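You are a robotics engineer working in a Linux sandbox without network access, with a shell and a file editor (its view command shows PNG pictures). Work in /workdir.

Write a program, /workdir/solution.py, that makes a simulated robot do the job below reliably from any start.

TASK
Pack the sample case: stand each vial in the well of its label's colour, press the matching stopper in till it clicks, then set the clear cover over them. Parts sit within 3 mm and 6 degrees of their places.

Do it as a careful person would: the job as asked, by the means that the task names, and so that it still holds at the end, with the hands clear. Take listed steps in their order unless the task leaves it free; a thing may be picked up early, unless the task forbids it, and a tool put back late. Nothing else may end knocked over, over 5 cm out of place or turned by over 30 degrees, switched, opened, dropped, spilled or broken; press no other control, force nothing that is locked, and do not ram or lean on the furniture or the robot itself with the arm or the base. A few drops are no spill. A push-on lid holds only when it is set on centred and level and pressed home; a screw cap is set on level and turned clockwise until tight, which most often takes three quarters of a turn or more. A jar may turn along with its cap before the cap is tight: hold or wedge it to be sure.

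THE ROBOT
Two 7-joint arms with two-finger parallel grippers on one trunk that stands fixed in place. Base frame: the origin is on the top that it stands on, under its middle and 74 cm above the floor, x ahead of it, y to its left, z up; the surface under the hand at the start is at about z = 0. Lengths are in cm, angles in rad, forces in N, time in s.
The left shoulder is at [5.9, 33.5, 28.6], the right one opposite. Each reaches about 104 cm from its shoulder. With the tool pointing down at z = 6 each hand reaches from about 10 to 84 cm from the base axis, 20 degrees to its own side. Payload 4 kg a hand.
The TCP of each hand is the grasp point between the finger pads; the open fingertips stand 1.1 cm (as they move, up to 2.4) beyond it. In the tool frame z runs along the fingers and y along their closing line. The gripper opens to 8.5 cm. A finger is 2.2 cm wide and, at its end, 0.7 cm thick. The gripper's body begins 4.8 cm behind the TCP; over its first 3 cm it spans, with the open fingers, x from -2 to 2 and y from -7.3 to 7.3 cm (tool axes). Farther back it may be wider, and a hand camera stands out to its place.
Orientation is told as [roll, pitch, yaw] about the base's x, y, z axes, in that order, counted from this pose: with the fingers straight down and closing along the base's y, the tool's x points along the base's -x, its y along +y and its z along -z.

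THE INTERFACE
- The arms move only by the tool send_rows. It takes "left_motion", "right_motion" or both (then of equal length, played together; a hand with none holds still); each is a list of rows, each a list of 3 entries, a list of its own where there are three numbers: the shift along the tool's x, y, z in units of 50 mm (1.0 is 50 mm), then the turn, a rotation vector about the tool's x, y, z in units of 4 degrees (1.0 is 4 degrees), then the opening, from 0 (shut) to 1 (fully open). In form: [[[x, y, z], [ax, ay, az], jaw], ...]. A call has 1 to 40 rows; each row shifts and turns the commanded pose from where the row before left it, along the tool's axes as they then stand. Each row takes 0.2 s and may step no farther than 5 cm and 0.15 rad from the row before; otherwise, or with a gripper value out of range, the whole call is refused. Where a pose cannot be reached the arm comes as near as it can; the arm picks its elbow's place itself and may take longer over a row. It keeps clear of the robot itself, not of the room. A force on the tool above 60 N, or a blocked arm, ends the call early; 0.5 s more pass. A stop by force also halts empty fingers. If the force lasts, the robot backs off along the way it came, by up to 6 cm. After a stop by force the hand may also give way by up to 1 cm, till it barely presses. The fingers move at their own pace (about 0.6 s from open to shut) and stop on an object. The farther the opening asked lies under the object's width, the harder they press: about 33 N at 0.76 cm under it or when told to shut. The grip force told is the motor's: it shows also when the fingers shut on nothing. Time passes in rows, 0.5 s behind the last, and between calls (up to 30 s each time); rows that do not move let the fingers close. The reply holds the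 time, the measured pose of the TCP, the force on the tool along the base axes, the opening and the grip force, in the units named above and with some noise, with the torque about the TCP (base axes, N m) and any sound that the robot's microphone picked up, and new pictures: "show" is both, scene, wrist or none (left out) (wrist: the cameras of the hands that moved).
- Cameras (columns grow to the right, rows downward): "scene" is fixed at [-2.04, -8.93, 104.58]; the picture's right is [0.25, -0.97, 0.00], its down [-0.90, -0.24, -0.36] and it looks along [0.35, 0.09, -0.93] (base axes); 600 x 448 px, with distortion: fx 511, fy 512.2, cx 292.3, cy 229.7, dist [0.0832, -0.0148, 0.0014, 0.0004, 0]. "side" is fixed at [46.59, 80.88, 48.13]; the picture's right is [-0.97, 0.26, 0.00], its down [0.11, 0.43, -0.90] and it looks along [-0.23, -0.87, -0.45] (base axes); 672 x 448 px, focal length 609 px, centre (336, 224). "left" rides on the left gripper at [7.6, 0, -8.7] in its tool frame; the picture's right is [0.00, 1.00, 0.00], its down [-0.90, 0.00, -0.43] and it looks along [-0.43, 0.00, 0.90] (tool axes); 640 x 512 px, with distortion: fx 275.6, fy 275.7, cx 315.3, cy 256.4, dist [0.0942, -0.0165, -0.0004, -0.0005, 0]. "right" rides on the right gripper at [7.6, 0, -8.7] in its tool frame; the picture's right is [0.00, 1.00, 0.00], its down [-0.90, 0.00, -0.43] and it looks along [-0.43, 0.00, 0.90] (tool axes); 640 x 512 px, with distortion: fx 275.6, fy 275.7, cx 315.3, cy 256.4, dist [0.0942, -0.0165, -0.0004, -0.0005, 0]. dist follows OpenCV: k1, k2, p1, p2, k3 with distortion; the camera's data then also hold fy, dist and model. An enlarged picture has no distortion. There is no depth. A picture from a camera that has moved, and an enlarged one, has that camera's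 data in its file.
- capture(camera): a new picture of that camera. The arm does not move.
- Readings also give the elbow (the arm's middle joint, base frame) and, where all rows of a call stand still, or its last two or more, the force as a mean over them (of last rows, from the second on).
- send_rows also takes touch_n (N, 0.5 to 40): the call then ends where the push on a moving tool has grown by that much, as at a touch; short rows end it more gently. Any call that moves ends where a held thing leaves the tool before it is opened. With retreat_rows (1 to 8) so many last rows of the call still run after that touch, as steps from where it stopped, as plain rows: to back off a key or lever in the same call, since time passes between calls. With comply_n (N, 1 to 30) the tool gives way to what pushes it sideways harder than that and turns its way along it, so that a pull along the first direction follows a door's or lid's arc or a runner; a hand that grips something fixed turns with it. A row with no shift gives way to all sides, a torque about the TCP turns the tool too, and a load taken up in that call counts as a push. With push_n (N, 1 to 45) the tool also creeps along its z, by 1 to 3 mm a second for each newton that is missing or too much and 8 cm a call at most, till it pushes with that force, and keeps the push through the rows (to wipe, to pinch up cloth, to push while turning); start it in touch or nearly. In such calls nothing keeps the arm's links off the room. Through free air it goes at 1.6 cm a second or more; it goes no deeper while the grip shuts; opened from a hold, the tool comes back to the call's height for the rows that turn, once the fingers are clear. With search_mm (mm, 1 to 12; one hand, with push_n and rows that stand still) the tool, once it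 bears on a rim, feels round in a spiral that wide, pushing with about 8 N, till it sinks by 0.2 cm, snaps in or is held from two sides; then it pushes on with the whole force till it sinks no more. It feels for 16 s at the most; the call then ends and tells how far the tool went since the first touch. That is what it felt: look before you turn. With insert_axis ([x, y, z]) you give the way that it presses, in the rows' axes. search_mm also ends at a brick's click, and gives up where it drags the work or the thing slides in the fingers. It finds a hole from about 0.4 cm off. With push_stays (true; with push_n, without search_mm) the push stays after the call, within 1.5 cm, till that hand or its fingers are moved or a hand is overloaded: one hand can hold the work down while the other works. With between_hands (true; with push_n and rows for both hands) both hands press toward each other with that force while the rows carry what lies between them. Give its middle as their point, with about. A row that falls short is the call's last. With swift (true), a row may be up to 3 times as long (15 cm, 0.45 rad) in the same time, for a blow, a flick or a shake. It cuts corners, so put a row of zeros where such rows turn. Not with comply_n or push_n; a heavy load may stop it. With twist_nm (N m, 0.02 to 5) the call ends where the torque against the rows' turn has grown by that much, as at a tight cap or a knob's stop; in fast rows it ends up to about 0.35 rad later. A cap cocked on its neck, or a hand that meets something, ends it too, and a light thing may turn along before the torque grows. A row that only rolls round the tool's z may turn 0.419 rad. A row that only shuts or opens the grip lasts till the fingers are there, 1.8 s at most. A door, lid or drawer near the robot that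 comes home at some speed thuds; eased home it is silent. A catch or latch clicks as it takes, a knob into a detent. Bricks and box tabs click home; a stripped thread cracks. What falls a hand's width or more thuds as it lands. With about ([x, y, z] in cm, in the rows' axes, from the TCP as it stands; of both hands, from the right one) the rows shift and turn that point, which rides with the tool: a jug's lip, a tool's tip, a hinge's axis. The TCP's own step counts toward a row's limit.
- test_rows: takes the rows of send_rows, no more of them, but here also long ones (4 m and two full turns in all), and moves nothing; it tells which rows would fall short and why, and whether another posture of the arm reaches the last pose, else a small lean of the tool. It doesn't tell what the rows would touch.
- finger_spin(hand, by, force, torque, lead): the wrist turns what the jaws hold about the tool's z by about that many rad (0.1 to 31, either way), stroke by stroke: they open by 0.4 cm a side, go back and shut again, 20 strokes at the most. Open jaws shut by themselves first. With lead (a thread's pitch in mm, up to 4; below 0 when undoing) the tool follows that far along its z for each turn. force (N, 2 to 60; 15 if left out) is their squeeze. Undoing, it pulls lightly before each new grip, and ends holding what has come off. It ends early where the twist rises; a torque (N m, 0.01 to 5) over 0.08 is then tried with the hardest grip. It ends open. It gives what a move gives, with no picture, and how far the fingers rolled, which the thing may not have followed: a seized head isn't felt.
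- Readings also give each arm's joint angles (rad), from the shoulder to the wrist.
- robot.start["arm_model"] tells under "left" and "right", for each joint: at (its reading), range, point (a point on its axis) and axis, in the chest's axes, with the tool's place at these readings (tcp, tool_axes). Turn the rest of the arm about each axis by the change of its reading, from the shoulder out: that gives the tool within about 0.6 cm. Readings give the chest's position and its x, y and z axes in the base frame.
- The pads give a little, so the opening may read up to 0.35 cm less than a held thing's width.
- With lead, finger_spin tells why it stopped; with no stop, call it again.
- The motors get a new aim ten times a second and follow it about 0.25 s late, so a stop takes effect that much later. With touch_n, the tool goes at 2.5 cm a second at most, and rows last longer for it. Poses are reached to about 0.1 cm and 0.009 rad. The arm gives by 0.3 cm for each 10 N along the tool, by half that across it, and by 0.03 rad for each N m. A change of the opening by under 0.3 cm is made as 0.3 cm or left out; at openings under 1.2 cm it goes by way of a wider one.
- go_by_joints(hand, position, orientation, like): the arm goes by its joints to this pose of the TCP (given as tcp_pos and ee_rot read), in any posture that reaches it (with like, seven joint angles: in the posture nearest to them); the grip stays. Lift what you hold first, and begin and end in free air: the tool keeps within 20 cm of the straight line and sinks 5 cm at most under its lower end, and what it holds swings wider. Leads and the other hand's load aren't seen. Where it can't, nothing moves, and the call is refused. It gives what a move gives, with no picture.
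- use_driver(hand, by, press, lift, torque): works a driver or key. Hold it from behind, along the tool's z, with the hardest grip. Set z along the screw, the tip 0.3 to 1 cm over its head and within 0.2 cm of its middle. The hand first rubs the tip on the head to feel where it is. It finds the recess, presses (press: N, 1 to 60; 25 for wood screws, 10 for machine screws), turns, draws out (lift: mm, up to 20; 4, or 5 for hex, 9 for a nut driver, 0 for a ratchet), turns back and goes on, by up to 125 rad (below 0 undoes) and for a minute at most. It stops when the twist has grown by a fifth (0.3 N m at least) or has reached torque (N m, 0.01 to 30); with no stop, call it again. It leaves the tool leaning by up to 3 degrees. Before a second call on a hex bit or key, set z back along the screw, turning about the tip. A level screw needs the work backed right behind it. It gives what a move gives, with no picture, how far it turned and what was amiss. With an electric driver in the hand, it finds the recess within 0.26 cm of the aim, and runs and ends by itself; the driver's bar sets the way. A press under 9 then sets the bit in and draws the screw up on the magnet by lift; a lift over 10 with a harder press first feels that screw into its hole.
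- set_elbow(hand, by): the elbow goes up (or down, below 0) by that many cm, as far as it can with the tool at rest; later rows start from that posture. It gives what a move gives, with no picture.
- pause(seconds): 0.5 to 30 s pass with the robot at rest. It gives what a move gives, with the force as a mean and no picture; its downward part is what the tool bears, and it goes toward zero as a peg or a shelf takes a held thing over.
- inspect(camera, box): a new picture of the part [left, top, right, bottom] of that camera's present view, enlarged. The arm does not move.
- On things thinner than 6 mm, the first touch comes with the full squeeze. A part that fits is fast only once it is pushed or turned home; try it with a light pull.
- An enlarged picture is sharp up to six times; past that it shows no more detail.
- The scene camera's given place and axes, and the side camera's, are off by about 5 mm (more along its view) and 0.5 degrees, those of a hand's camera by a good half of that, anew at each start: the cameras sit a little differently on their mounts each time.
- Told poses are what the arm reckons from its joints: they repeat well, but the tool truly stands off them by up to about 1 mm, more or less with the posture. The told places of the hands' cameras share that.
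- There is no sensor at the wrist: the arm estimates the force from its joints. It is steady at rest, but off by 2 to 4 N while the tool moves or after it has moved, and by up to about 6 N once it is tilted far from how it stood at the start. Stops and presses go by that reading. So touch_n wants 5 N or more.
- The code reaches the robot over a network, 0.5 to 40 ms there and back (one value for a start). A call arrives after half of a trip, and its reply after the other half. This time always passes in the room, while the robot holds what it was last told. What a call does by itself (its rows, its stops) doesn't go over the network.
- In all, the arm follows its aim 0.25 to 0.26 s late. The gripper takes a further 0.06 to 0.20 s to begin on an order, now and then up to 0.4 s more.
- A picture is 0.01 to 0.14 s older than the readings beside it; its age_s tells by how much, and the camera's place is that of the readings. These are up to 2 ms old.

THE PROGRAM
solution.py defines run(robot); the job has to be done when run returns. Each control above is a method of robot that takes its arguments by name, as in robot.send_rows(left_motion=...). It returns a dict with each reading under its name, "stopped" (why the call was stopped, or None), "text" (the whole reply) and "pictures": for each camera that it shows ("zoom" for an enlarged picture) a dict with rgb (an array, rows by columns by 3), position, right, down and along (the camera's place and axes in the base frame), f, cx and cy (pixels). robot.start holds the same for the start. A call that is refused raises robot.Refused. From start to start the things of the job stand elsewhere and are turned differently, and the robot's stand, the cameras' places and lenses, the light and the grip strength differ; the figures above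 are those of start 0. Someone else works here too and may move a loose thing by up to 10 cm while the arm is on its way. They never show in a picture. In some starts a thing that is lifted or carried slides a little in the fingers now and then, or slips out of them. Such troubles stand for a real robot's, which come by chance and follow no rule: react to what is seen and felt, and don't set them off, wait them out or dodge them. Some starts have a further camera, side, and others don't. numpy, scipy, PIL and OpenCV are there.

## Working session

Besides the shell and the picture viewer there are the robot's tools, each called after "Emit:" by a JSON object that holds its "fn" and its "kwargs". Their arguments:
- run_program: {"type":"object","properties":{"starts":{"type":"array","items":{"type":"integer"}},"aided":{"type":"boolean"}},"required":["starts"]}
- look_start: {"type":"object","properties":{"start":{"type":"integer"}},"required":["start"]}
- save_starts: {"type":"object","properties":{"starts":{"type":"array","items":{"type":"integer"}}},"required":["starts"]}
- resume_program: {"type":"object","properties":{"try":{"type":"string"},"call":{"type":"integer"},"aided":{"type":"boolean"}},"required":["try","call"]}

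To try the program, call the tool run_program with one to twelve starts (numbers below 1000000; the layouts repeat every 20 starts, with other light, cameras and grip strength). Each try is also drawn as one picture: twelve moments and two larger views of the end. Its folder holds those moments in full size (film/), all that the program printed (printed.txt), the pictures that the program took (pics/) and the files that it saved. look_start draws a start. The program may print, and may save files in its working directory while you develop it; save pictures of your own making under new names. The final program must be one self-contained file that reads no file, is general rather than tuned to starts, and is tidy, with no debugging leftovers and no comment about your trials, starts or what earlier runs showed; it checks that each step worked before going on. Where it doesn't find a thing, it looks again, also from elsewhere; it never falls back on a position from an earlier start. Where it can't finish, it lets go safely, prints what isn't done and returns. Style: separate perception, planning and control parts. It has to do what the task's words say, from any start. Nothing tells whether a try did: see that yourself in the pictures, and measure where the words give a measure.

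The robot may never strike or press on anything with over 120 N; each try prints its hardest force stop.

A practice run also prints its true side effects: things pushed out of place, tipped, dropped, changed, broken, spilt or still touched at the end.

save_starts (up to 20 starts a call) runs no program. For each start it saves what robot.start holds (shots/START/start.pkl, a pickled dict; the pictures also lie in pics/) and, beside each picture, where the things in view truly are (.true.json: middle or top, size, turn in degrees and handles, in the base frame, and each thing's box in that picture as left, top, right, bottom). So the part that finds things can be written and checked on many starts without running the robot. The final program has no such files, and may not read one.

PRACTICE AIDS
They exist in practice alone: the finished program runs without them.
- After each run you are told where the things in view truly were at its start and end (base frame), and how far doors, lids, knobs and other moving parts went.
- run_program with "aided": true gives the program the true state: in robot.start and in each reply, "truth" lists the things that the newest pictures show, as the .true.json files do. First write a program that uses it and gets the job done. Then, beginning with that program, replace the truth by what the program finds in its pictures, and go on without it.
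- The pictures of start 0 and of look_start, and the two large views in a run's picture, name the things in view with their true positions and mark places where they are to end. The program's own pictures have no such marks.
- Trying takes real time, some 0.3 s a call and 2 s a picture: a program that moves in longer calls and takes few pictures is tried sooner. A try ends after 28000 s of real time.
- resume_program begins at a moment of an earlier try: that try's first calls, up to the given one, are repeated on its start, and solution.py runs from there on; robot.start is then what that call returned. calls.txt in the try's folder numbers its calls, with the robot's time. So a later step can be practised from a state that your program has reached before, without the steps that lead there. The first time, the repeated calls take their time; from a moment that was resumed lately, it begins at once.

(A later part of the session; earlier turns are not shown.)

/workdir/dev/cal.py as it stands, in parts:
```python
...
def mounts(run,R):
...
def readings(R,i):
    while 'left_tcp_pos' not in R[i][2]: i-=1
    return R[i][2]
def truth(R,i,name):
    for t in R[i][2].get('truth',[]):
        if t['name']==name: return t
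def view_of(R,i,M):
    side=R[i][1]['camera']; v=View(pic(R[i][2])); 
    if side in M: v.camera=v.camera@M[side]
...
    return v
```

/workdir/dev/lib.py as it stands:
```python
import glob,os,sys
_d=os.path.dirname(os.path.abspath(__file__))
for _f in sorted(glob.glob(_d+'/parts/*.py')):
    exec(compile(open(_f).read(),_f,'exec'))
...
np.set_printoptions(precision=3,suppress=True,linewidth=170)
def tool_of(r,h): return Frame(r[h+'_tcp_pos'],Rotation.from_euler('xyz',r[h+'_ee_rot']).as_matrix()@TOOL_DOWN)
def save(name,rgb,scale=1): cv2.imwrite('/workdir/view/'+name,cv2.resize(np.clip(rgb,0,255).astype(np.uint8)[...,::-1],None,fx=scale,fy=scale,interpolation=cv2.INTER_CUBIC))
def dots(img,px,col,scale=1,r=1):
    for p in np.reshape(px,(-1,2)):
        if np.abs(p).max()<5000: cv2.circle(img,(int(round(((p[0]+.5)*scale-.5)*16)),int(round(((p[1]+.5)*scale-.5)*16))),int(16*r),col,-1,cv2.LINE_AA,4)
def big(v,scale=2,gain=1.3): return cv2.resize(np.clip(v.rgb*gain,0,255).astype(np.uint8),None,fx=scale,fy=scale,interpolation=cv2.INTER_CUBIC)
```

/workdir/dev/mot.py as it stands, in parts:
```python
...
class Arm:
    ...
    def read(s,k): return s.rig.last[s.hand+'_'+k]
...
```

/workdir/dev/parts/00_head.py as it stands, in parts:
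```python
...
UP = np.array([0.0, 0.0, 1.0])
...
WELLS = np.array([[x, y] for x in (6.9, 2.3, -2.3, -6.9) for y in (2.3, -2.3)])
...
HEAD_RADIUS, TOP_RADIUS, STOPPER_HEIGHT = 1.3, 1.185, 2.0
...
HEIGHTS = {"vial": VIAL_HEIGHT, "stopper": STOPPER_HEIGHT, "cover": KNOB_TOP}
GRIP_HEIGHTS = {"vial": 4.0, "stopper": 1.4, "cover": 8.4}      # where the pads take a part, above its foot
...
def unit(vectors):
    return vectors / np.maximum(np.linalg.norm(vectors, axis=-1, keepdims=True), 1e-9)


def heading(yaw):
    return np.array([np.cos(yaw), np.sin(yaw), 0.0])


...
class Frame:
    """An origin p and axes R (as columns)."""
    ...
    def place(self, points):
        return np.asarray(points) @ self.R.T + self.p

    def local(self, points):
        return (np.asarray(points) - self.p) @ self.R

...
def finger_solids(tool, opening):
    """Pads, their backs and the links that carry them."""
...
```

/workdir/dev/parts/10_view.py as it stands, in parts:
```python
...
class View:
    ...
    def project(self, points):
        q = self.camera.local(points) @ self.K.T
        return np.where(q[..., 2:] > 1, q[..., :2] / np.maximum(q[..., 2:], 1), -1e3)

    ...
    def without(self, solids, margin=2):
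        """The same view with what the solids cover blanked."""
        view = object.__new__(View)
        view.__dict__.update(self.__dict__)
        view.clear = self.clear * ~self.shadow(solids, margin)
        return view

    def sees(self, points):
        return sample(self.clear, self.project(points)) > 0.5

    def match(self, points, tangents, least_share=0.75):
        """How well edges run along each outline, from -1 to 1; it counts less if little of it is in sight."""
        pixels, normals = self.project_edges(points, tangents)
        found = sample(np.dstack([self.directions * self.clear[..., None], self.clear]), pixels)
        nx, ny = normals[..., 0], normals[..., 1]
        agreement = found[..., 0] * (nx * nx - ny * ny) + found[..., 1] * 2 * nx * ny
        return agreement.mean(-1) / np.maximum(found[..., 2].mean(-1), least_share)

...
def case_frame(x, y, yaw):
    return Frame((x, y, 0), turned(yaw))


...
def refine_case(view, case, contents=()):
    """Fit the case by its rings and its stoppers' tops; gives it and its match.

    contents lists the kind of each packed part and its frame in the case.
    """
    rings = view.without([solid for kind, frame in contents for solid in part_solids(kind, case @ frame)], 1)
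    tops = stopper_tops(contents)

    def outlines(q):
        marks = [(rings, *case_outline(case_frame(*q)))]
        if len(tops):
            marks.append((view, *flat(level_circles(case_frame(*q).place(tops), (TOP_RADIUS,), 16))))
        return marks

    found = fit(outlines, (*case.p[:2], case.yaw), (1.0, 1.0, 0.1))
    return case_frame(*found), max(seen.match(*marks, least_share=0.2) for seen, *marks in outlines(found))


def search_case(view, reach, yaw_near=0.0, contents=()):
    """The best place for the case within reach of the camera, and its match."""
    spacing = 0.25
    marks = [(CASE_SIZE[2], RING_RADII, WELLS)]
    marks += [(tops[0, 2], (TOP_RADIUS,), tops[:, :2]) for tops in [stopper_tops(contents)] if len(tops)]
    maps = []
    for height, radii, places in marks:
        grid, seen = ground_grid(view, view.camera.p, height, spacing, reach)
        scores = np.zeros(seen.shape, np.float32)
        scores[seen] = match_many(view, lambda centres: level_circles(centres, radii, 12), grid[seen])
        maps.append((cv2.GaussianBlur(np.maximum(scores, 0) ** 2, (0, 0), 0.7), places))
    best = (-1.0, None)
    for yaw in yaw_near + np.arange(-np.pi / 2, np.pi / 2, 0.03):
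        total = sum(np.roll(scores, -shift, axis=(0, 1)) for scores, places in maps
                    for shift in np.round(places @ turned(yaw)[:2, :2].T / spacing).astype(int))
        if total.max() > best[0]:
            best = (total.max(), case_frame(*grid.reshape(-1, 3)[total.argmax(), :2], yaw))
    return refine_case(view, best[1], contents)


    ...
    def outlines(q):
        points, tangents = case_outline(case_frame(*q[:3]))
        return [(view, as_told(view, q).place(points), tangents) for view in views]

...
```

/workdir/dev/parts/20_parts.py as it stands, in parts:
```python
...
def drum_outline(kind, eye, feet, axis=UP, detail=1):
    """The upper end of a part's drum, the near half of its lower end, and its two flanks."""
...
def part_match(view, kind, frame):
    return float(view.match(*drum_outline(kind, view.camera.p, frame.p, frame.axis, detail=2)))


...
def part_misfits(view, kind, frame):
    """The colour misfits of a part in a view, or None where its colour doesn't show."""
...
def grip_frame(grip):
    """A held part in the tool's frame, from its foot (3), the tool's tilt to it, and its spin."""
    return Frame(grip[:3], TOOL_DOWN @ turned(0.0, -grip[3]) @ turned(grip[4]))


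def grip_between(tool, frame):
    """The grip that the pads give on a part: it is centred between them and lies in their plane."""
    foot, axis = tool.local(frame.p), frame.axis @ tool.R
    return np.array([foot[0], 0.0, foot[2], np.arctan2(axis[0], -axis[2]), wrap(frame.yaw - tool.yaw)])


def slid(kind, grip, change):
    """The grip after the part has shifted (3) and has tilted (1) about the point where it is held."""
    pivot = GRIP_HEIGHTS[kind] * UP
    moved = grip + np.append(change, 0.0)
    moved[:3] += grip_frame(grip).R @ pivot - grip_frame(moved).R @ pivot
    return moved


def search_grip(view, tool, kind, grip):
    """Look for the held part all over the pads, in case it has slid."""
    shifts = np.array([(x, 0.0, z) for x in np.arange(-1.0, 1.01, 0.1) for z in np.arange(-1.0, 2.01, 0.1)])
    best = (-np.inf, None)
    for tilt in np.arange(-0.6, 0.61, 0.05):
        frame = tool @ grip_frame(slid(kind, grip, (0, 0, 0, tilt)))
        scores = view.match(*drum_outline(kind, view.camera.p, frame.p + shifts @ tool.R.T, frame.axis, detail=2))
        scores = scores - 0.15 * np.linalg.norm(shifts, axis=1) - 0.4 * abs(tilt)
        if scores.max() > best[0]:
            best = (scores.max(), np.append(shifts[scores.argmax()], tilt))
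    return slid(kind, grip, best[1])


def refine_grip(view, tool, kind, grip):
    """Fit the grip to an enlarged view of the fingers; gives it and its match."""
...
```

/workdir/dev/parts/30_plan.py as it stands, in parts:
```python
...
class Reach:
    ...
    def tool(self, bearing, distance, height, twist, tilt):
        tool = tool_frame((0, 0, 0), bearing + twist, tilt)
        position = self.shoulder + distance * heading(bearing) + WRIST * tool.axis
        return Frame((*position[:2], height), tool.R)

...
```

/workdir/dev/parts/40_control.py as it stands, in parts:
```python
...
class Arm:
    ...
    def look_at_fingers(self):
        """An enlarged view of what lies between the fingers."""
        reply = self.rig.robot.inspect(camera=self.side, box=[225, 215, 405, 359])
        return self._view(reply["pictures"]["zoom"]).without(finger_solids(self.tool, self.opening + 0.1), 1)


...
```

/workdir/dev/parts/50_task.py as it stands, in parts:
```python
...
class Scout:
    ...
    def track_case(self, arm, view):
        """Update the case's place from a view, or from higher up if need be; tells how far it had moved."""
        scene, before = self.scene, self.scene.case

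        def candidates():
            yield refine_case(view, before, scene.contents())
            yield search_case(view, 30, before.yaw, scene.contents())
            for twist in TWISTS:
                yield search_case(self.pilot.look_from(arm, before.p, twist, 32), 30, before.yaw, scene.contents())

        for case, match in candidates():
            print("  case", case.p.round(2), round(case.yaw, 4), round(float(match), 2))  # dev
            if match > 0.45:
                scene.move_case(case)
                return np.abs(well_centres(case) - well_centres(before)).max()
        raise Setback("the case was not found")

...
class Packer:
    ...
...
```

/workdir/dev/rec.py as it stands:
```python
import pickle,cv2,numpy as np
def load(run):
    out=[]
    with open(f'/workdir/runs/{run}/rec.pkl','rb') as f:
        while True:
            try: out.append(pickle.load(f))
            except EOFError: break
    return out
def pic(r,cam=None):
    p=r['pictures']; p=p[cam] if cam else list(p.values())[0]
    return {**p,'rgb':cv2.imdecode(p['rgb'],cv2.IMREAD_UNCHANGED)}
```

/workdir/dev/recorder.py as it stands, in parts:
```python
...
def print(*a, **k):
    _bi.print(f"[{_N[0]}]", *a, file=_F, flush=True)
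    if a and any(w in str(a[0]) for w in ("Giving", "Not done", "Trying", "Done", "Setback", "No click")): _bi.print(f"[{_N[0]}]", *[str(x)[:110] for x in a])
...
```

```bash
        """Update the grip from an enlarged view, which it gives; with a wide view, look for a slide first."""
        kind, view = arm.load.kind, arm.look_at_fingers()
        guesses = [arm.grip] + ([search_grip(wide_view, arm.tool, kind, arm.grip)] if wide_view else [])
        fits = [refine_grip(view, arm.tool, kind, guess) for guess in guesses]
        print("  grip", arm.opening, arm.grip.round(3), [((g - arm.grip)[:4].round(2), round(m, 2)) for g, m in fits], (guesses[-1] - arm.grip)[:4].round(2))  # dev
        grip, match = max(fits, key=lambda entry: entry[1])
        if match > 0.3:
            arm.grip = grip
        return view

    # ---------------------------------------------------------------------------------- seating

    def hover_over(self, arm, seat, height):
        ranked = rank_seatings(arm.load.kind, seat, arm.grip, self.scene.case, arm.reach, arm.twist, self.scene.space())
        return self.pilot.travel(arm, [pose for _, pose in ranked], height)

    def line_up(self, arm):
        """Bring the held part over its seat; gives the pose that seats it, as seen from there."""
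        scene, part = self.scene, arm.load
        for _ in range(4):
            pose = self.hover_over(arm, scene.seat(part), SEAT_HOVERS[part.kind])
            if not arm.grips(part.kind):
                raise Setback(f"the {part} slipped out of the hand")
            view = arm.look()
            self.measure_grip(arm, view)
            if part.kind == "cover":
                before = arm.grip  # dev
                arm.grip = refine_cover_grip(view, arm.tool, arm.grip)
                print("  cover", (arm.grip - before).round(3))  # dev
            else:
                view = view.without(part_solids(part.kind, arm.tool @ grip_frame(arm.grip)))
            self.scout.track_case(arm, view)
            yaw = pose.yaw + wrap(scene.case.yaw - arm.grip[4] - pose.yaw, np.pi) * (part.kind == "cover")
            pose = seating_pose(scene.seat(part), arm.grip, yaw)
            step = arm.tool.inverse() @ raised(pose, SEAT_HOVERS[part.kind])
            if np.linalg.norm(step.p) < 0.7 and Rotation.from_matrix(step.R).magnitude() < 0.08:
                return pose
        raise Setback(f"the {part} does not line up with its seat")

    def insert(self, arm):
        """Lower the held part into its seat, feeling for the way in if it lands on the rim."""
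        part = arm.load
        for tries in range(4):
            pose = self.line_up(arm)
            height = arm.lower(raised(pose, -0.6)) - 0.6
            print("  touch", (arm.tool.p - pose.p).round(2), arm._reading("force"))  # dev
            rim = PLUG_HEIGHT if part.kind == "stopper" else CASE_SIZE[2] - CASE_LEDGE
            if SEATED < height < rim + SEATED and (tries > 0 or part.kind == "stopper"):
                arm.push(TOUCH, search_mm=4)
                height = arm.tool.p[2] - pose.p[2]
                print("  search", (arm.tool.p - pose.p).round(2), arm._reading("force"))  # dev
            if not arm.grips(part.kind):
                raise Setback(f"the {part} slipped out of the hand")
            if abs(height) < SEATED + 0.1 * (height < 0):
                return
            arm.rise(SEAT_HOVERS[part.kind] - height)
        raise Setback(f"the {part} would not go in")

    def press(self, arm, clicks, forces):
        """Press ever harder till there is one more click than this; tells if there was."""
        for force in forces:
            if self.rig.clicks == clicks:
                arm.push(force)
                print("  push", force, arm.tool.p, arm._reading("force"))  # dev
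        return self.rig.clicks > clicks

    def press_from_above(self, arm, part, clicks):
        """Press a stopper that stands in its vial home with the shut fingertips."""
        top = self.scene.seat(part).place((STOPPER_HEIGHT + 0.3) * UP)
        arm.set_jaw(0.0)
        ranked = rank_presses(top, arm.reach, arm.twist, self.scene.space())
        arm.lower(raised(self.pilot.travel(arm, [pose for _, pose in ranked], 2.0), -0.9))
        if not self.press(arm, clicks, (26, 33, 40)):
            print(f"No click was heard from the {part}, though it was pressed hard.")
        arm.rise(4.0)
        arm.set_jaw(WORK_OPENING)

    def seat(self, arm):
        """Set the held part into its seat, let go, and see that it is there."""
        part, clicks = arm.load, self.rig.clicks
        self.insert(arm)
        home = part.kind != "stopper" or self.press(arm, clicks, (20, 25))
        self.let_go(arm)
        part.frame = self.scene.seat(part)
        self.scene.packed.append(part)
        if not self.scout.sees_seated(arm, part):
            self.scene.packed.remove(part)
            raise Setback(f"the {part} is not in its seat")
        if not home:
            self.press_from_above(arm, part, clicks)

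    @staticmethod
    def let_go(arm):
        arm.set_jaw(WORK_OPENING)
        arm.load = None
        arm.rise(5.0)

    # ---------------------------------------------------------------------------------- setbacks

    def put_back(self, arm):
        """Stand the held part where it was taken from."""
        part = arm.load
        pose = self.hover_over(arm, part.frame, 6.0)
        arm.lower(raised(pose, -1.0))
        part.frame = arm.tool @ grip_frame(arm.grip)
        part.failures += 1
        self.let_go(arm)
        self.scene.loose.append(part)

    def clear_hands(self):
        """After a setback: empty hands, above all that stands about. Gives the place where a part fell, if one did."""
        fell = None
        for arm in self.arms:
            if arm.load is not None and not arm.grips(arm.load.kind):
                arm.load, fell = None, arm.tool.p
            if arm.load is not None:
                self.put_back(arm)
            arm.rise(CRUISE_FLOOR + FINGERTIP - arm.tool.p[2])
        return fell

    # ---------------------------------------------------------------------------------- the whole job

    def pack(self, kind):
        """Pack all parts of a kind that can be packed."""
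        scene = self.scene
        for _ in range(len(KINDS[kind]) + SETBACKS):
            choice = self.choose(kind)
            if choice is None and scene.unfound(kind):
                self.scout.seek(kind)
                choice = self.choose(kind)
            if choice is None:
                return
            part, ways = choice
            print(part, self.rig.readings["clock"], round(ways[0][0], 2))  # dev
            try:
                self.seat(self.fetch(part, ways))
            except Setback as setback:
                print(f"Setback: {setback}.")
                fell = attempt(self.clear_hands)
                if part not in scene.loose + scene.packed:
                    self.scout.seek(kind, near=part.frame.p if fell is None else fell)

    def finish(self):
        """Move the hands clear, and tell what is not done."""
        for step in [self.clear_hands] + [partial(self.pilot.park, arm) for arm in self.arms]:
            with suppress(Setback):
                attempt(step)
        undone = [f"{colour} {kind}" for kind in KINDS for colour in self.scene.wanted(kind)]
        print(f"Not done: {', '.join(undone)}." if undone else "Done: the case is packed and covered.")


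def run(robot):
    packer = Packer(robot)
    try:
        packer.scout.explore()
        for kind in KINDS:
            packer.pack(kind)
    except Setback as setback:
        print(f"Giving up: {setback}.")
    packer.finish()
E
python3 - <<'E'
def sub(f,a,b,cnt=1):
    s=open(f).read(); assert a in s,(f,a[:60]); open(f,'w').write(s.replace(a,b,cnt))
H='/workdir/dev/parts/00_head.py'; P='/workdir/dev/parts/20_parts.py'
sub(H,"from dataclasses import dataclass\nfrom functools import lru_cache","from contextlib import suppress\nfrom dataclasses import dataclass\nfrom functools import lru_cache, partial")
sub(P,"# -------------------------------------------------------------------------------------- the survey",'''def refine_cover_grip(view, tool, grip):
    """The knob tells neither the cover's spin nor its exact tilt: take both from the cover's edges."""
    def changed(spin, tilt):
        return slid("cover", grip + (0, 0, 0, 0, spin), (0, 0, 0, tilt))

    def sharpness(spin, tilt, slack):
        return cover_sharpness([view], tool @ grip_frame(changed(spin, tilt)), slack)

    spin = best_of(lambda spin: sharpness(spin, 0.0, 0.4), np.linspace(-0.06, 0.06, 25))
    return changed(spin, 0.0)


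# -------------------------------------------------------------------------------------- the survey''')
sub('/workdir/dev/build.py',"if sys.argv[1:]!=['final']: s+=","if sys.argv[1:]==['final']: s=''.join(l for l in s.splitlines(True) if not l.rstrip().endswith('# dev'))\nelse: s+=")
sub('/workdir/dev/recorder.py',"class _Rec:","def note(*a):\n    with open('notes.pkl','ab') as f: _pk.dump((_N[0],)+a,f)\nclass _Rec:")
sub('/workdir/dev/recorder.py','("SETBACK", "Giving", "left:", "Not done", "Trying", "Done", "Setback")','("Giving", "Not done", "Trying", "Done", "Setback", "No click")')
sub('/workdir/dev/lib.py',"np.set_printoptions","def note(*a): pass\nnp.set_printoptions")
sub('/workdir/dev/cal.py',"    out={}\n","    out={}\n    if os.path.exists(f'/workdir/runs/{run}/notes.pkl'):\n        with open(f'/workdir/runs/{run}/notes.pkl','rb') as g:\n            while g.peek(1):\n                n=pickle.load(g)\n                if n[1] in ('left','right'): out[n[1]]=Frame(n[2],n[3]); out[n[1]+'_white']=n[4]\n        return out\n")
sub('/workdir/dev/cal.py',"    if side in M: v.camera=v.camera@M[side]","    if side in M: v.camera=v.camera@M[side]\n    if side+'_white' in M: v.white=M[side+'_white']")
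E
python3 dev/build.py && python3 -m pyflakes solution.py 2>/dev/null | head; python3 -c "import ast;ast.parse(open('/workdir/solution.py').read())"
```

```text
1600 lines
```

```bash
cd /workdir && python3 - <<'E'
def sub(f,a,b,cnt=1):
    s=open(f).read(); assert a in s,(f,a[:60]); open(f,'w').write(s.replace(a,b,cnt))
V='/workdir/dev/parts/10_view.py'
sub(V,"    return case_frame(*found), max(seen.match(*marks, least_share=0.2) for seen, *marks in outlines(found))","""    agreement, in_sight = np.sum([(seen.match(points, tangents, least_share=1.0) * len(points), seen.sees(points).sum())
                                  for seen, points, tangents in outlines(found)], axis=0)
    return case_frame(*found), agreement / max(in_sight, 50)""")
sub(V,"(TOP_RADIUS,), 16))))","(TOP_RADIUS,), 32))))")
E
cat > dev/t_grip.py <<'E'
import sys,time; sys.path.insert(0,'/workdir/dev')
from cal import *
for run,ci,case in (('007_start0',322,case_frame(33.89,-5.93,.0989)),('007_start1',335,case_frame(30.11,-12.66,.5124))):
    R=load(run); M=mounts(run,R); v=view_of(R,ci,M); rd=readings(R,ci); tool=tool_of(rd,'right'); v=v.without(finger_solids(tool,2.2))
    cont=[(k,Frame((*w,z))) for w in WELLS for k,z in (('vial',1.2),('stopper',5.9))]
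    c,m=refine_case(v,case,cont); print(c.p,c.yaw,m); t=time.time(); c,m=search_case(v,30,case.yaw,cont); print(c.p,c.yaw,m,time.time()-t)
    print('off',[round(refine_case(v,case_frame(case.p[0]+dx,case.p[1]+dy,case.yaw),cont)[1],2) for dx,dy in ((1.5,0),(0,1.5),(2.3,2.3),4.6*heading(case.yaw)[:2],4.6*heading(case.yaw+1.5708)[:2],(7,3))])
E=[]
for run in ('007_start15','007_start0','007_start1'):
    R=load(run); M=mounts(run,R)
    for i,(n,k,r) in enumerate(R):
        if n=='inspect' and R[i+1][0]=='capture':
            side=k['camera']; rd=readings(R,i); tool=tool_of(rd,side)
            for t in r['truth']:
                kind=t['name'].split()[-1]
                if kind=='case' or t['tilt']>2: continue
                foot=np.array(t['centre'])-HEIGHTS[kind]/2*UP
                if np.linalg.norm(foot+GRIP_HEIGHTS[kind]*UP-tool.p-1.8*tool.axis)>1: continue
                fs=finger_solids(tool,rd[side+'_opening']+.1); z=view_of(R,i,M).without(fs,1); w=view_of(R,i+1,M).without(fs)
                g0=grip_between(tool,Frame(foot)); g0[1]=tool.local(foot)[1]
                g,m=refine_grip(z,tool,kind,g0)
                off=slid(kind,g0,(0.3,0,-0.7,0.2)); t0=time.time(); s=search_grip(w,tool,kind,off); t0=time.time()-t0; g2,m2=refine_grip(z,tool,kind,s)
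                mis=part_misfits(z,kind,tool@grip_frame(g))
                E.append((kind,(g-g0)[:4],(g2-g0)[:4]))
                if kind!='vial' or len(E)%3==0: print(run[4:],i,t['name'][:14].ljust(14),round(g0[3],2),(g-g0)[:4].round(2),round(m,2),'| search',(s-g0)[:4].round(2),(g2-g0)[:4].round(2),round(m2,2))
for kind in HEIGHTS:
    a=np.array([e[1] for e in E if e[0]==kind]); b=np.array([e[2] for e in E if e[0]==kind]); print(kind,a.mean(0),a.std(0),b.mean(0),b.std(0))
print(t0)
E
python3 dev/t_grip.py
```

```text
[33.831 -5.975  0.   ] 0.09591132964632426 0.44938003905152213
[38.408 -5.534  0.   ] 0.09586474569800363 0.37691849224077356 0.14333105087280273
off [np.float64(0.02), np.float64(-0.06), np.float64(-0.04), np.float64(0.38), np.float64(0.27), np.float64(-0.01)]
[ 30.107 -12.583   0.   ] 0.5124691941240802 0.7324362190686794
[ 30.108 -12.584   0.   ] 0.5124091627501309 0.7364339256811798 0.14346909523010254
off [np.float64(-0.1), np.float64(-0.03), np.float64(-0.07), np.float64(0.57), np.float64(0.34), np.float64(-0.08)]
start15 396 yellow vial    0.0 [ 0.03 -0.    0.05 -0.  ] 0.71 | search [-2.57  0.   -1.91  0.8 ] [-2.49  0.02 -1.97  0.79] 0.76
start15 621 blue vial      -0.01 [-0.03  0.02  0.05  0.01] 0.79 | search [-2.58  0.   -1.9   0.8 ] [-2.56  0.04 -2.    0.81] 0.52
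start15 687 green stopper  0.01 [-0.09 -0.03 -0.05  0.02] 0.68 | search [-0.55  0.   -1.08  0.75] [-0.25 -0.05 -1.22  0.65] 0.56
start15 725 orange stopper -0.61 [-0.13  0.1  -0.05  0.  ] 0.74 | search [-0.1  0.  -0.1  0. ] [-0.13  0.1  -0.05 -0.  ] 0.74
start15 731 orange stopper -0.61 [-0.11  0.1  -0.08  0.  ] 0.76 | search [-0.1  0.  -0.1  0. ] [-0.11  0.1  -0.08  0.  ] 0.76
start15 748 red stopper    -0.61 [-0.11  0.   -0.11  0.  ] 0.71 | search [-0.08  0.   -0.59  0.15] [ 0.01 -0.03 -0.7   0.14] 0.47
start15 754 red stopper    -0.6 [-0.15  0.04 -0.1   0.  ] 0.67 | search [-0.14  0.   -0.67  0.2 ] [ 0.04  0.04 -0.84  0.16] 0.47
start15 771 purple stopper -0.6 [-0.14  0.09  0.07  0.  ] 0.55 | search [-0.05  0.   -0.67  0.2 ] [ 0.09 -0.02 -0.84  0.18] 0.31
start0 64 blue vial      0.01 [-0.01  0.03 -0.02 -0.01] 0.85 | search [-1.21  0.   -0.6   0.5 ] [-1.22  0.03 -0.6   0.51] 0.87
start0 106 red vial       0.0 [-0.08  0.03 -0.06 -0.  ] 0.84 | search [-1.32  0.   -0.6   0.5 ] [-1.31  0.04 -0.63  0.51] 0.87
start0 148 purple vial    -0.0 [ 0.07  0.04 -0.06 -0.01] 0.83 | search [-2.67  0.   -2.01  0.8 ] [-2.48  0.03 -1.99  0.77] 0.75
start0 178 green stopper  0.0 [ 0.03  0.04  0.04 -0.  ] 0.64 | search [-0.35  0.   -1.08  0.75] [-0.23  0.06 -1.04  0.67] 0.51
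start0 184 green stopper  -0.0 [0.02 0.04 0.04 0.01] 0.65 | search [-0.46  0.   -0.87  0.75] [-0.44  0.07 -0.88  0.74] 0.61
start0 218 yellow stopper 0.0 [ 0.06 -0.01  0.09 -0.01] 0.66 | search [ 0.03  0.   -0.87  0.5 ] [ 0.05 -0.02 -0.94  0.52] 0.56
start0 250 red stopper    0.0 [ 0.1  -0.02  0.02 -0.  ] 0.71 | search [-0.45  0.   -0.88  0.75] [-0.31 -0.01 -0.94  0.7 ] 0.61
start0 282 black stopper  -0.45 [-0.12  0.14  0.04  0.  ] 0.69 | search [ 0.14  0.   -0.3   0.2 ] [ 0.12  0.06 -0.27  0.21] 0.29
start0 288 black stopper  -0.46 [-0.13  0.08  0.04  0.04] 0.67 | search [ 0.14  0.   -0.3   0.2 ] [ 0.16  0.1  -0.35  0.2 ] 0.41
start0 305 purple stopper -0.45 [-0.09  0.13  0.05 -0.  ] 0.71 | search [ 0.14  0.   -0.3   0.2 ] [ 0.11  0.08 -0.24  0.2 ] 0.3
start0 321 case cover     -0.01 [ 0.01 -0.    0.1   0.  ] 0.89 | search [-1.37  0.   -0.36  0.2 ] [-1.03  0.   -0.39  0.16] 0.84
start1 110 green vial     -0.0 [ 0.03  0.03 -0.06  0.  ] 0.87 | search [-1.79  0.   -1.19  0.55] [-2.03 -0.   -1.08  0.57] 0.48
start1 152 yellow vial    0.0 [-0.01  0.04 -0.01 -0.  ] 0.8 | search [-1.32  0.   -0.49  0.5 ] [-1.24  0.02 -0.49  0.49] 0.83
start1 196 yellow stopper 0.0 [-0.14 -0.04 -0.05 -0.01] 0.83 | search [-0.27  0.   -0.87  0.5 ] [-0.18 -0.05 -1.04  0.52] 0.6
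start1 202 yellow stopper -0.0 [-0.1  -0.06 -0.04  0.  ] 0.8 | search [-0.27  0.   -0.77  0.5 ] [-0.21 -0.05 -0.82  0.48] 0.7
start1 218 orange stopper 0.0 [-0.04 -0.09  0.02  0.  ] 0.81 | search [-0.5   0.   -0.93  0.7 ] [-0.24 -0.13 -1.12  0.63] 0.58
start1 233 green stopper  -0.0 [ 0.04 -0.08 -0.01 -0.  ] 0.77 | search [-0.17  0.   -0.67  0.5 ] [-0.1  -0.07 -0.78  0.48] 0.61
start1 249 red stopper    0.01 [-0.1  -0.08 -0.03  0.  ] 0.82 | search [-0.27  0.   -0.77  0.5 ] [-0.14 -0.08 -0.94  0.48] 0.73
start1 265 purple stopper -0.15 [-0.07 -0.07  0.01 -0.01] 0.82 | search [-0.32  0.   -0.83  0.6 ] [-0.28 -0.05 -0.76  0.58] 0.53
start1 312 black stopper  -0.6 [-0.12 -0.05  0.11 -0.  ] 0.76 | search [-0.16  0.    0.04  0.05] [-0.13 -0.05  0.12 -0.  ] 0.76
start1 318 black stopper  -0.6 [-0.1  -0.09  0.05  0.02] 0.76 | search [ 0.2  0.  -0.4  0. ] [-0.07 -0.09  0.01  0.02] 0.77
start1 334 case cover     0.0 [ 0.14 -0.08  0.04 -0.01] 0.97 | search [-1.27  0.   -0.47  0.2 ] [-0.84 -0.09 -0.45  0.15] 0.9
vial [ 0.019 -0.003 -0.017 -0.003] [0.052 0.042 0.037 0.003] [-1.687 -0.005 -0.98   0.569] [0.686 0.038 0.588 0.162]
stopper [-0.072  0.006  0.002  0.003] [0.073 0.075 0.06  0.01 ] [-0.106 -0.005 -0.654  0.361] [0.159 0.069 0.402 0.255]
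cover [ 0.075 -0.04   0.066 -0.003] [0.066 0.037 0.031 0.003] [-0.935 -0.043 -0.416  0.156] [0.095 0.046 0.031 0.007]
0.15497899055480957
```

```bash
cd /workdir && cat > dev/t_grip2.py <<'E'
import sys,time; sys.path.insert(0,'/workdir/dev')
from cal import *
R=load('007_start0'); M=mounts('007_start0',R); ims=[]
for i,name in ((64,'blue vial'),(148,'purple vial'),(250,'red stopper'),(321,'case cover')):
    side=R[i][1]['camera']; rd=readings(R,i); tool=tool_of(rd,side); t=truth(R,i,name); kind=name.split()[1]
    foot=np.array(t['centre'])-HEIGHTS[kind]/2*UP
    fs=finger_solids(tool,rd[side+'_opening']+.1); z=view_of(R,i,M).without(fs,1); w=view_of(R,i+1,M).without(fs)
    g0=grip_between(tool,Frame(foot)); off=slid(kind,g0,(0.3,0,-0.7,0.2)); s=search_grip(w,tool,kind,off); g2,m2=refine_grip(z,tool,kind,s)
    im=big(z,1); fr=tool@grip_frame(g2); dots(im,z.project(drum_outline(kind,z.camera.p,fr.p,fr.axis,2)[0]),(255,255,0),r=2); im[z.clear<.5]//=2
    ims.append(im[:,120:520]); print(name,part_match(w,kind,tool@grip_frame(g0)),part_match(w,kind,tool@grip_frame(s)))
save('a.png',np.hstack(ims))
E
python3 dev/t_grip2.py
```

```text
blue vial 0.6192592860321414 0.915369220835978
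purple vial 0.626768767230213 0.8826276933303904
red stopper 0.47419046760141376 0.8692897946815167
case cover 0.6919464702954228 0.7597594566579323
```

View /workdir/view/a.png

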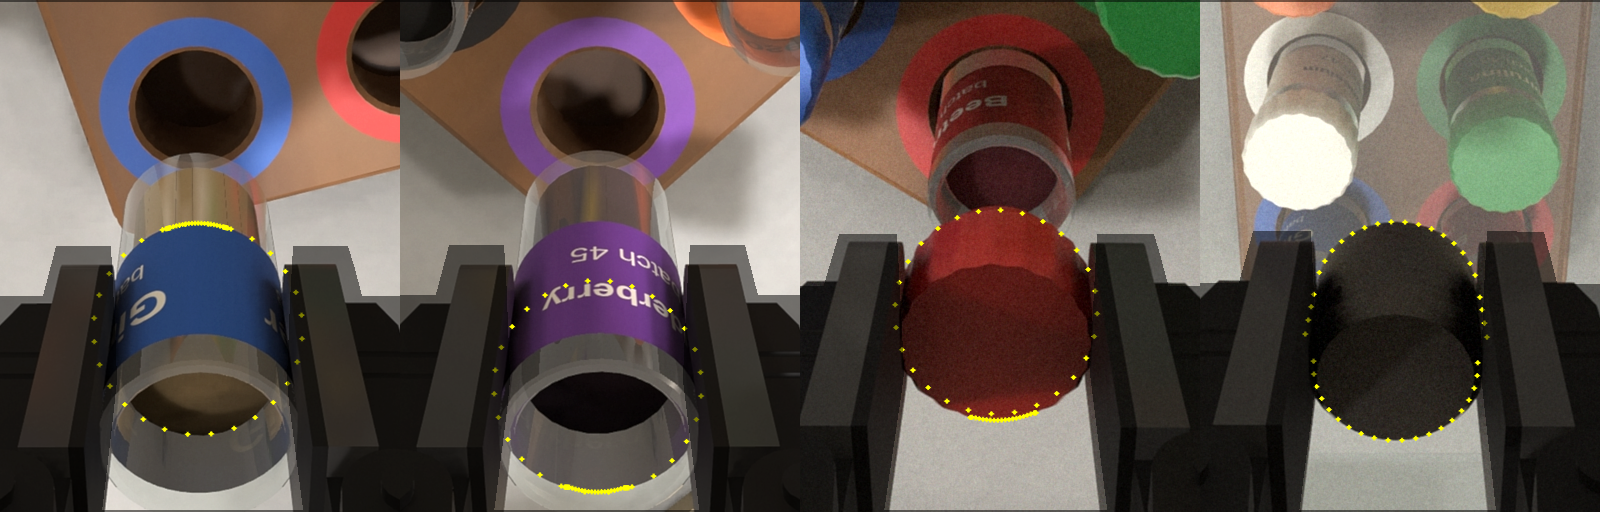

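```bash
cd /workdir && cat > dev/ed.py <<'E'
D='/workdir/dev/parts/'
H,V,P,L,C,T=[D+n for n in ('00_head.py','10_view.py','20_parts.py','30_plan.py','40_control.py','50_task.py')]
def sub(f,a,b,cnt=1):
    s=open(f).read(); assert a in s,(f,a[:60]); open(f,'w').write(s.replace(a,b,cnt))
def cut(f,a,b,new):
    s=open(f).read(); i=s.index(a); j=s.index(b,i) if b else len(s); open(f,'w').write(s[:i]+new+s[j:])
E
python3 - <<'E'
import sys; sys.path.insert(0,'/workdir/dev')
from ed import *
sub(V,"maps.append((cv2.GaussianBlur(np.maximum(scores, 0) ** 2, (0, 0), 0.7), places))","maps.append((cv2.GaussianBlur(np.maximum(scores, 0) ** 2 - 0.04 * seen, (0, 0), 0.7), places))")
sub(P,"""    for tilt in np.arange(-0.6, 0.61, 0.05):
        frame = tool @ grip_frame(slid(kind, grip, (0, 0, 0, tilt)))
""","""    for tilt in np.arange(-0.5, 0.51, 0.05):
        frame = tool @ grip_frame(slid(kind, grip, (0, 0, 0, tilt)))
        if unit(view.camera.p - frame.place(HEIGHTS[kind] * UP)) @ frame.axis > np.cos(0.4) and abs(tilt) > 0.01:
            continue
""")
sub(T,"            if match > 0.45:","            if match > 0.33:")
cut(T,"        kind, view = arm.load.kind","        if match > 0.3:",'''        kind, view = arm.load.kind, arm.look_at_fingers()
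        fits = [refine_grip(view, arm.tool, kind, arm.grip)]
        if wide_view and fits[0][1] < 0.52:
            fits.append(refine_grip(view, arm.tool, kind, search_grip(wide_view, arm.tool, kind, arm.grip)))
        print("  grip", arm.opening, arm.grip.round(2), *[((g - arm.grip)[:4].round(2), round(m, 2)) for g, m in fits])  # dev
        grip, match = max(fits, key=lambda entry: entry[1])
''')
E
python3 dev/t_grip.py | cut -c1-150 | sed -n '1,6p;30,50p'; python3 dev/build.py
```

```text
[33.831 -5.975  0.   ] 0.09591132964632426 0.44938003905152213
[29.256 -6.412  0.   ] 0.09467190450695294 0.46543682669535225 0.19340729713439941
off [np.float64(0.02), np.float64(-0.06), np.float64(-0.04), np.float64(0.38), np.float64(0.27), np.float64(-0.01)]
[ 30.107 -12.583   0.   ] 0.5124691941240802 0.7324362190686794
[ 30.108 -12.584   0.   ] 0.5124091627501309 0.7364339256811798 0.18364381790161133
off [np.float64(-0.1), np.float64(-0.03), np.float64(-0.07), np.float64(0.57), np.float64(0.34), np.float64(-0.08)]
start1 218 orange stopper 0.0 [-0.04 -0.09  0.02  0.  ] 0.81 | search [ 0.03  0.   -0.2   0.05] [-0.03 -0.09  0.    0.  ] 0.81
start1 233 green stopper  -0.0 [ 0.04 -0.08 -0.01 -0.  ] 0.77 | search [ 0.1  0.  -0.1 -0. ] [ 0.04 -0.08 -0.02 -0.  ] 0.77
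start1 249 red stopper    0.01 [-0.1  -0.08 -0.03  0.  ] 0.82 | search [-0.2  0.   0.1 -0. ] [-0.11 -0.08 -0.01  0.  ] 0.82
start1 265 purple stopper -0.15 [-0.07 -0.07  0.01 -0.01] 0.82 | search [ 0.1  0.  -0.3 -0. ] [-0.05 -0.07 -0.02 -0.01] 0.81
start1 312 black stopper  -0.6 [-0.12 -0.05  0.11 -0.  ] 0.76 | search [-0.16  0.    0.04  0.05] [-0.13 -0.05  0.12 -0.  ] 0.76
start1 318 black stopper  -0.6 [-0.1  -0.09  0.05  0.02] 0.76 | search [ 0.2  0.  -0.4  0. ] [-0.07 -0.09  0.01  0.02] 0.77
start1 334 case cover     0.0 [ 0.14 -0.08  0.04 -0.01] 0.97 | search [-1.27  0.   -0.47  0.2 ] [-0.84 -0.09 -0.45  0.15] 0.9
vial [ 0.019 -0.003 -0.017 -0.003] [0.052 0.042 0.037 0.003] [-0.135 -0.001 -0.386  0.115] [0.157 0.041 0.327 0.098]
stopper [-0.072  0.006  0.002  0.003] [0.073 0.075 0.06  0.01 ] [-0.008 -0.006 -0.155  0.053] [0.099 0.065 0.284 0.083]
cover [ 0.075 -0.04   0.066 -0.003] [0.066 0.037 0.031 0.003] [-0.935 -0.043 -0.416  0.156] [0.095 0.046 0.031 0.007]
0.07416176795959473
1605 lines
```

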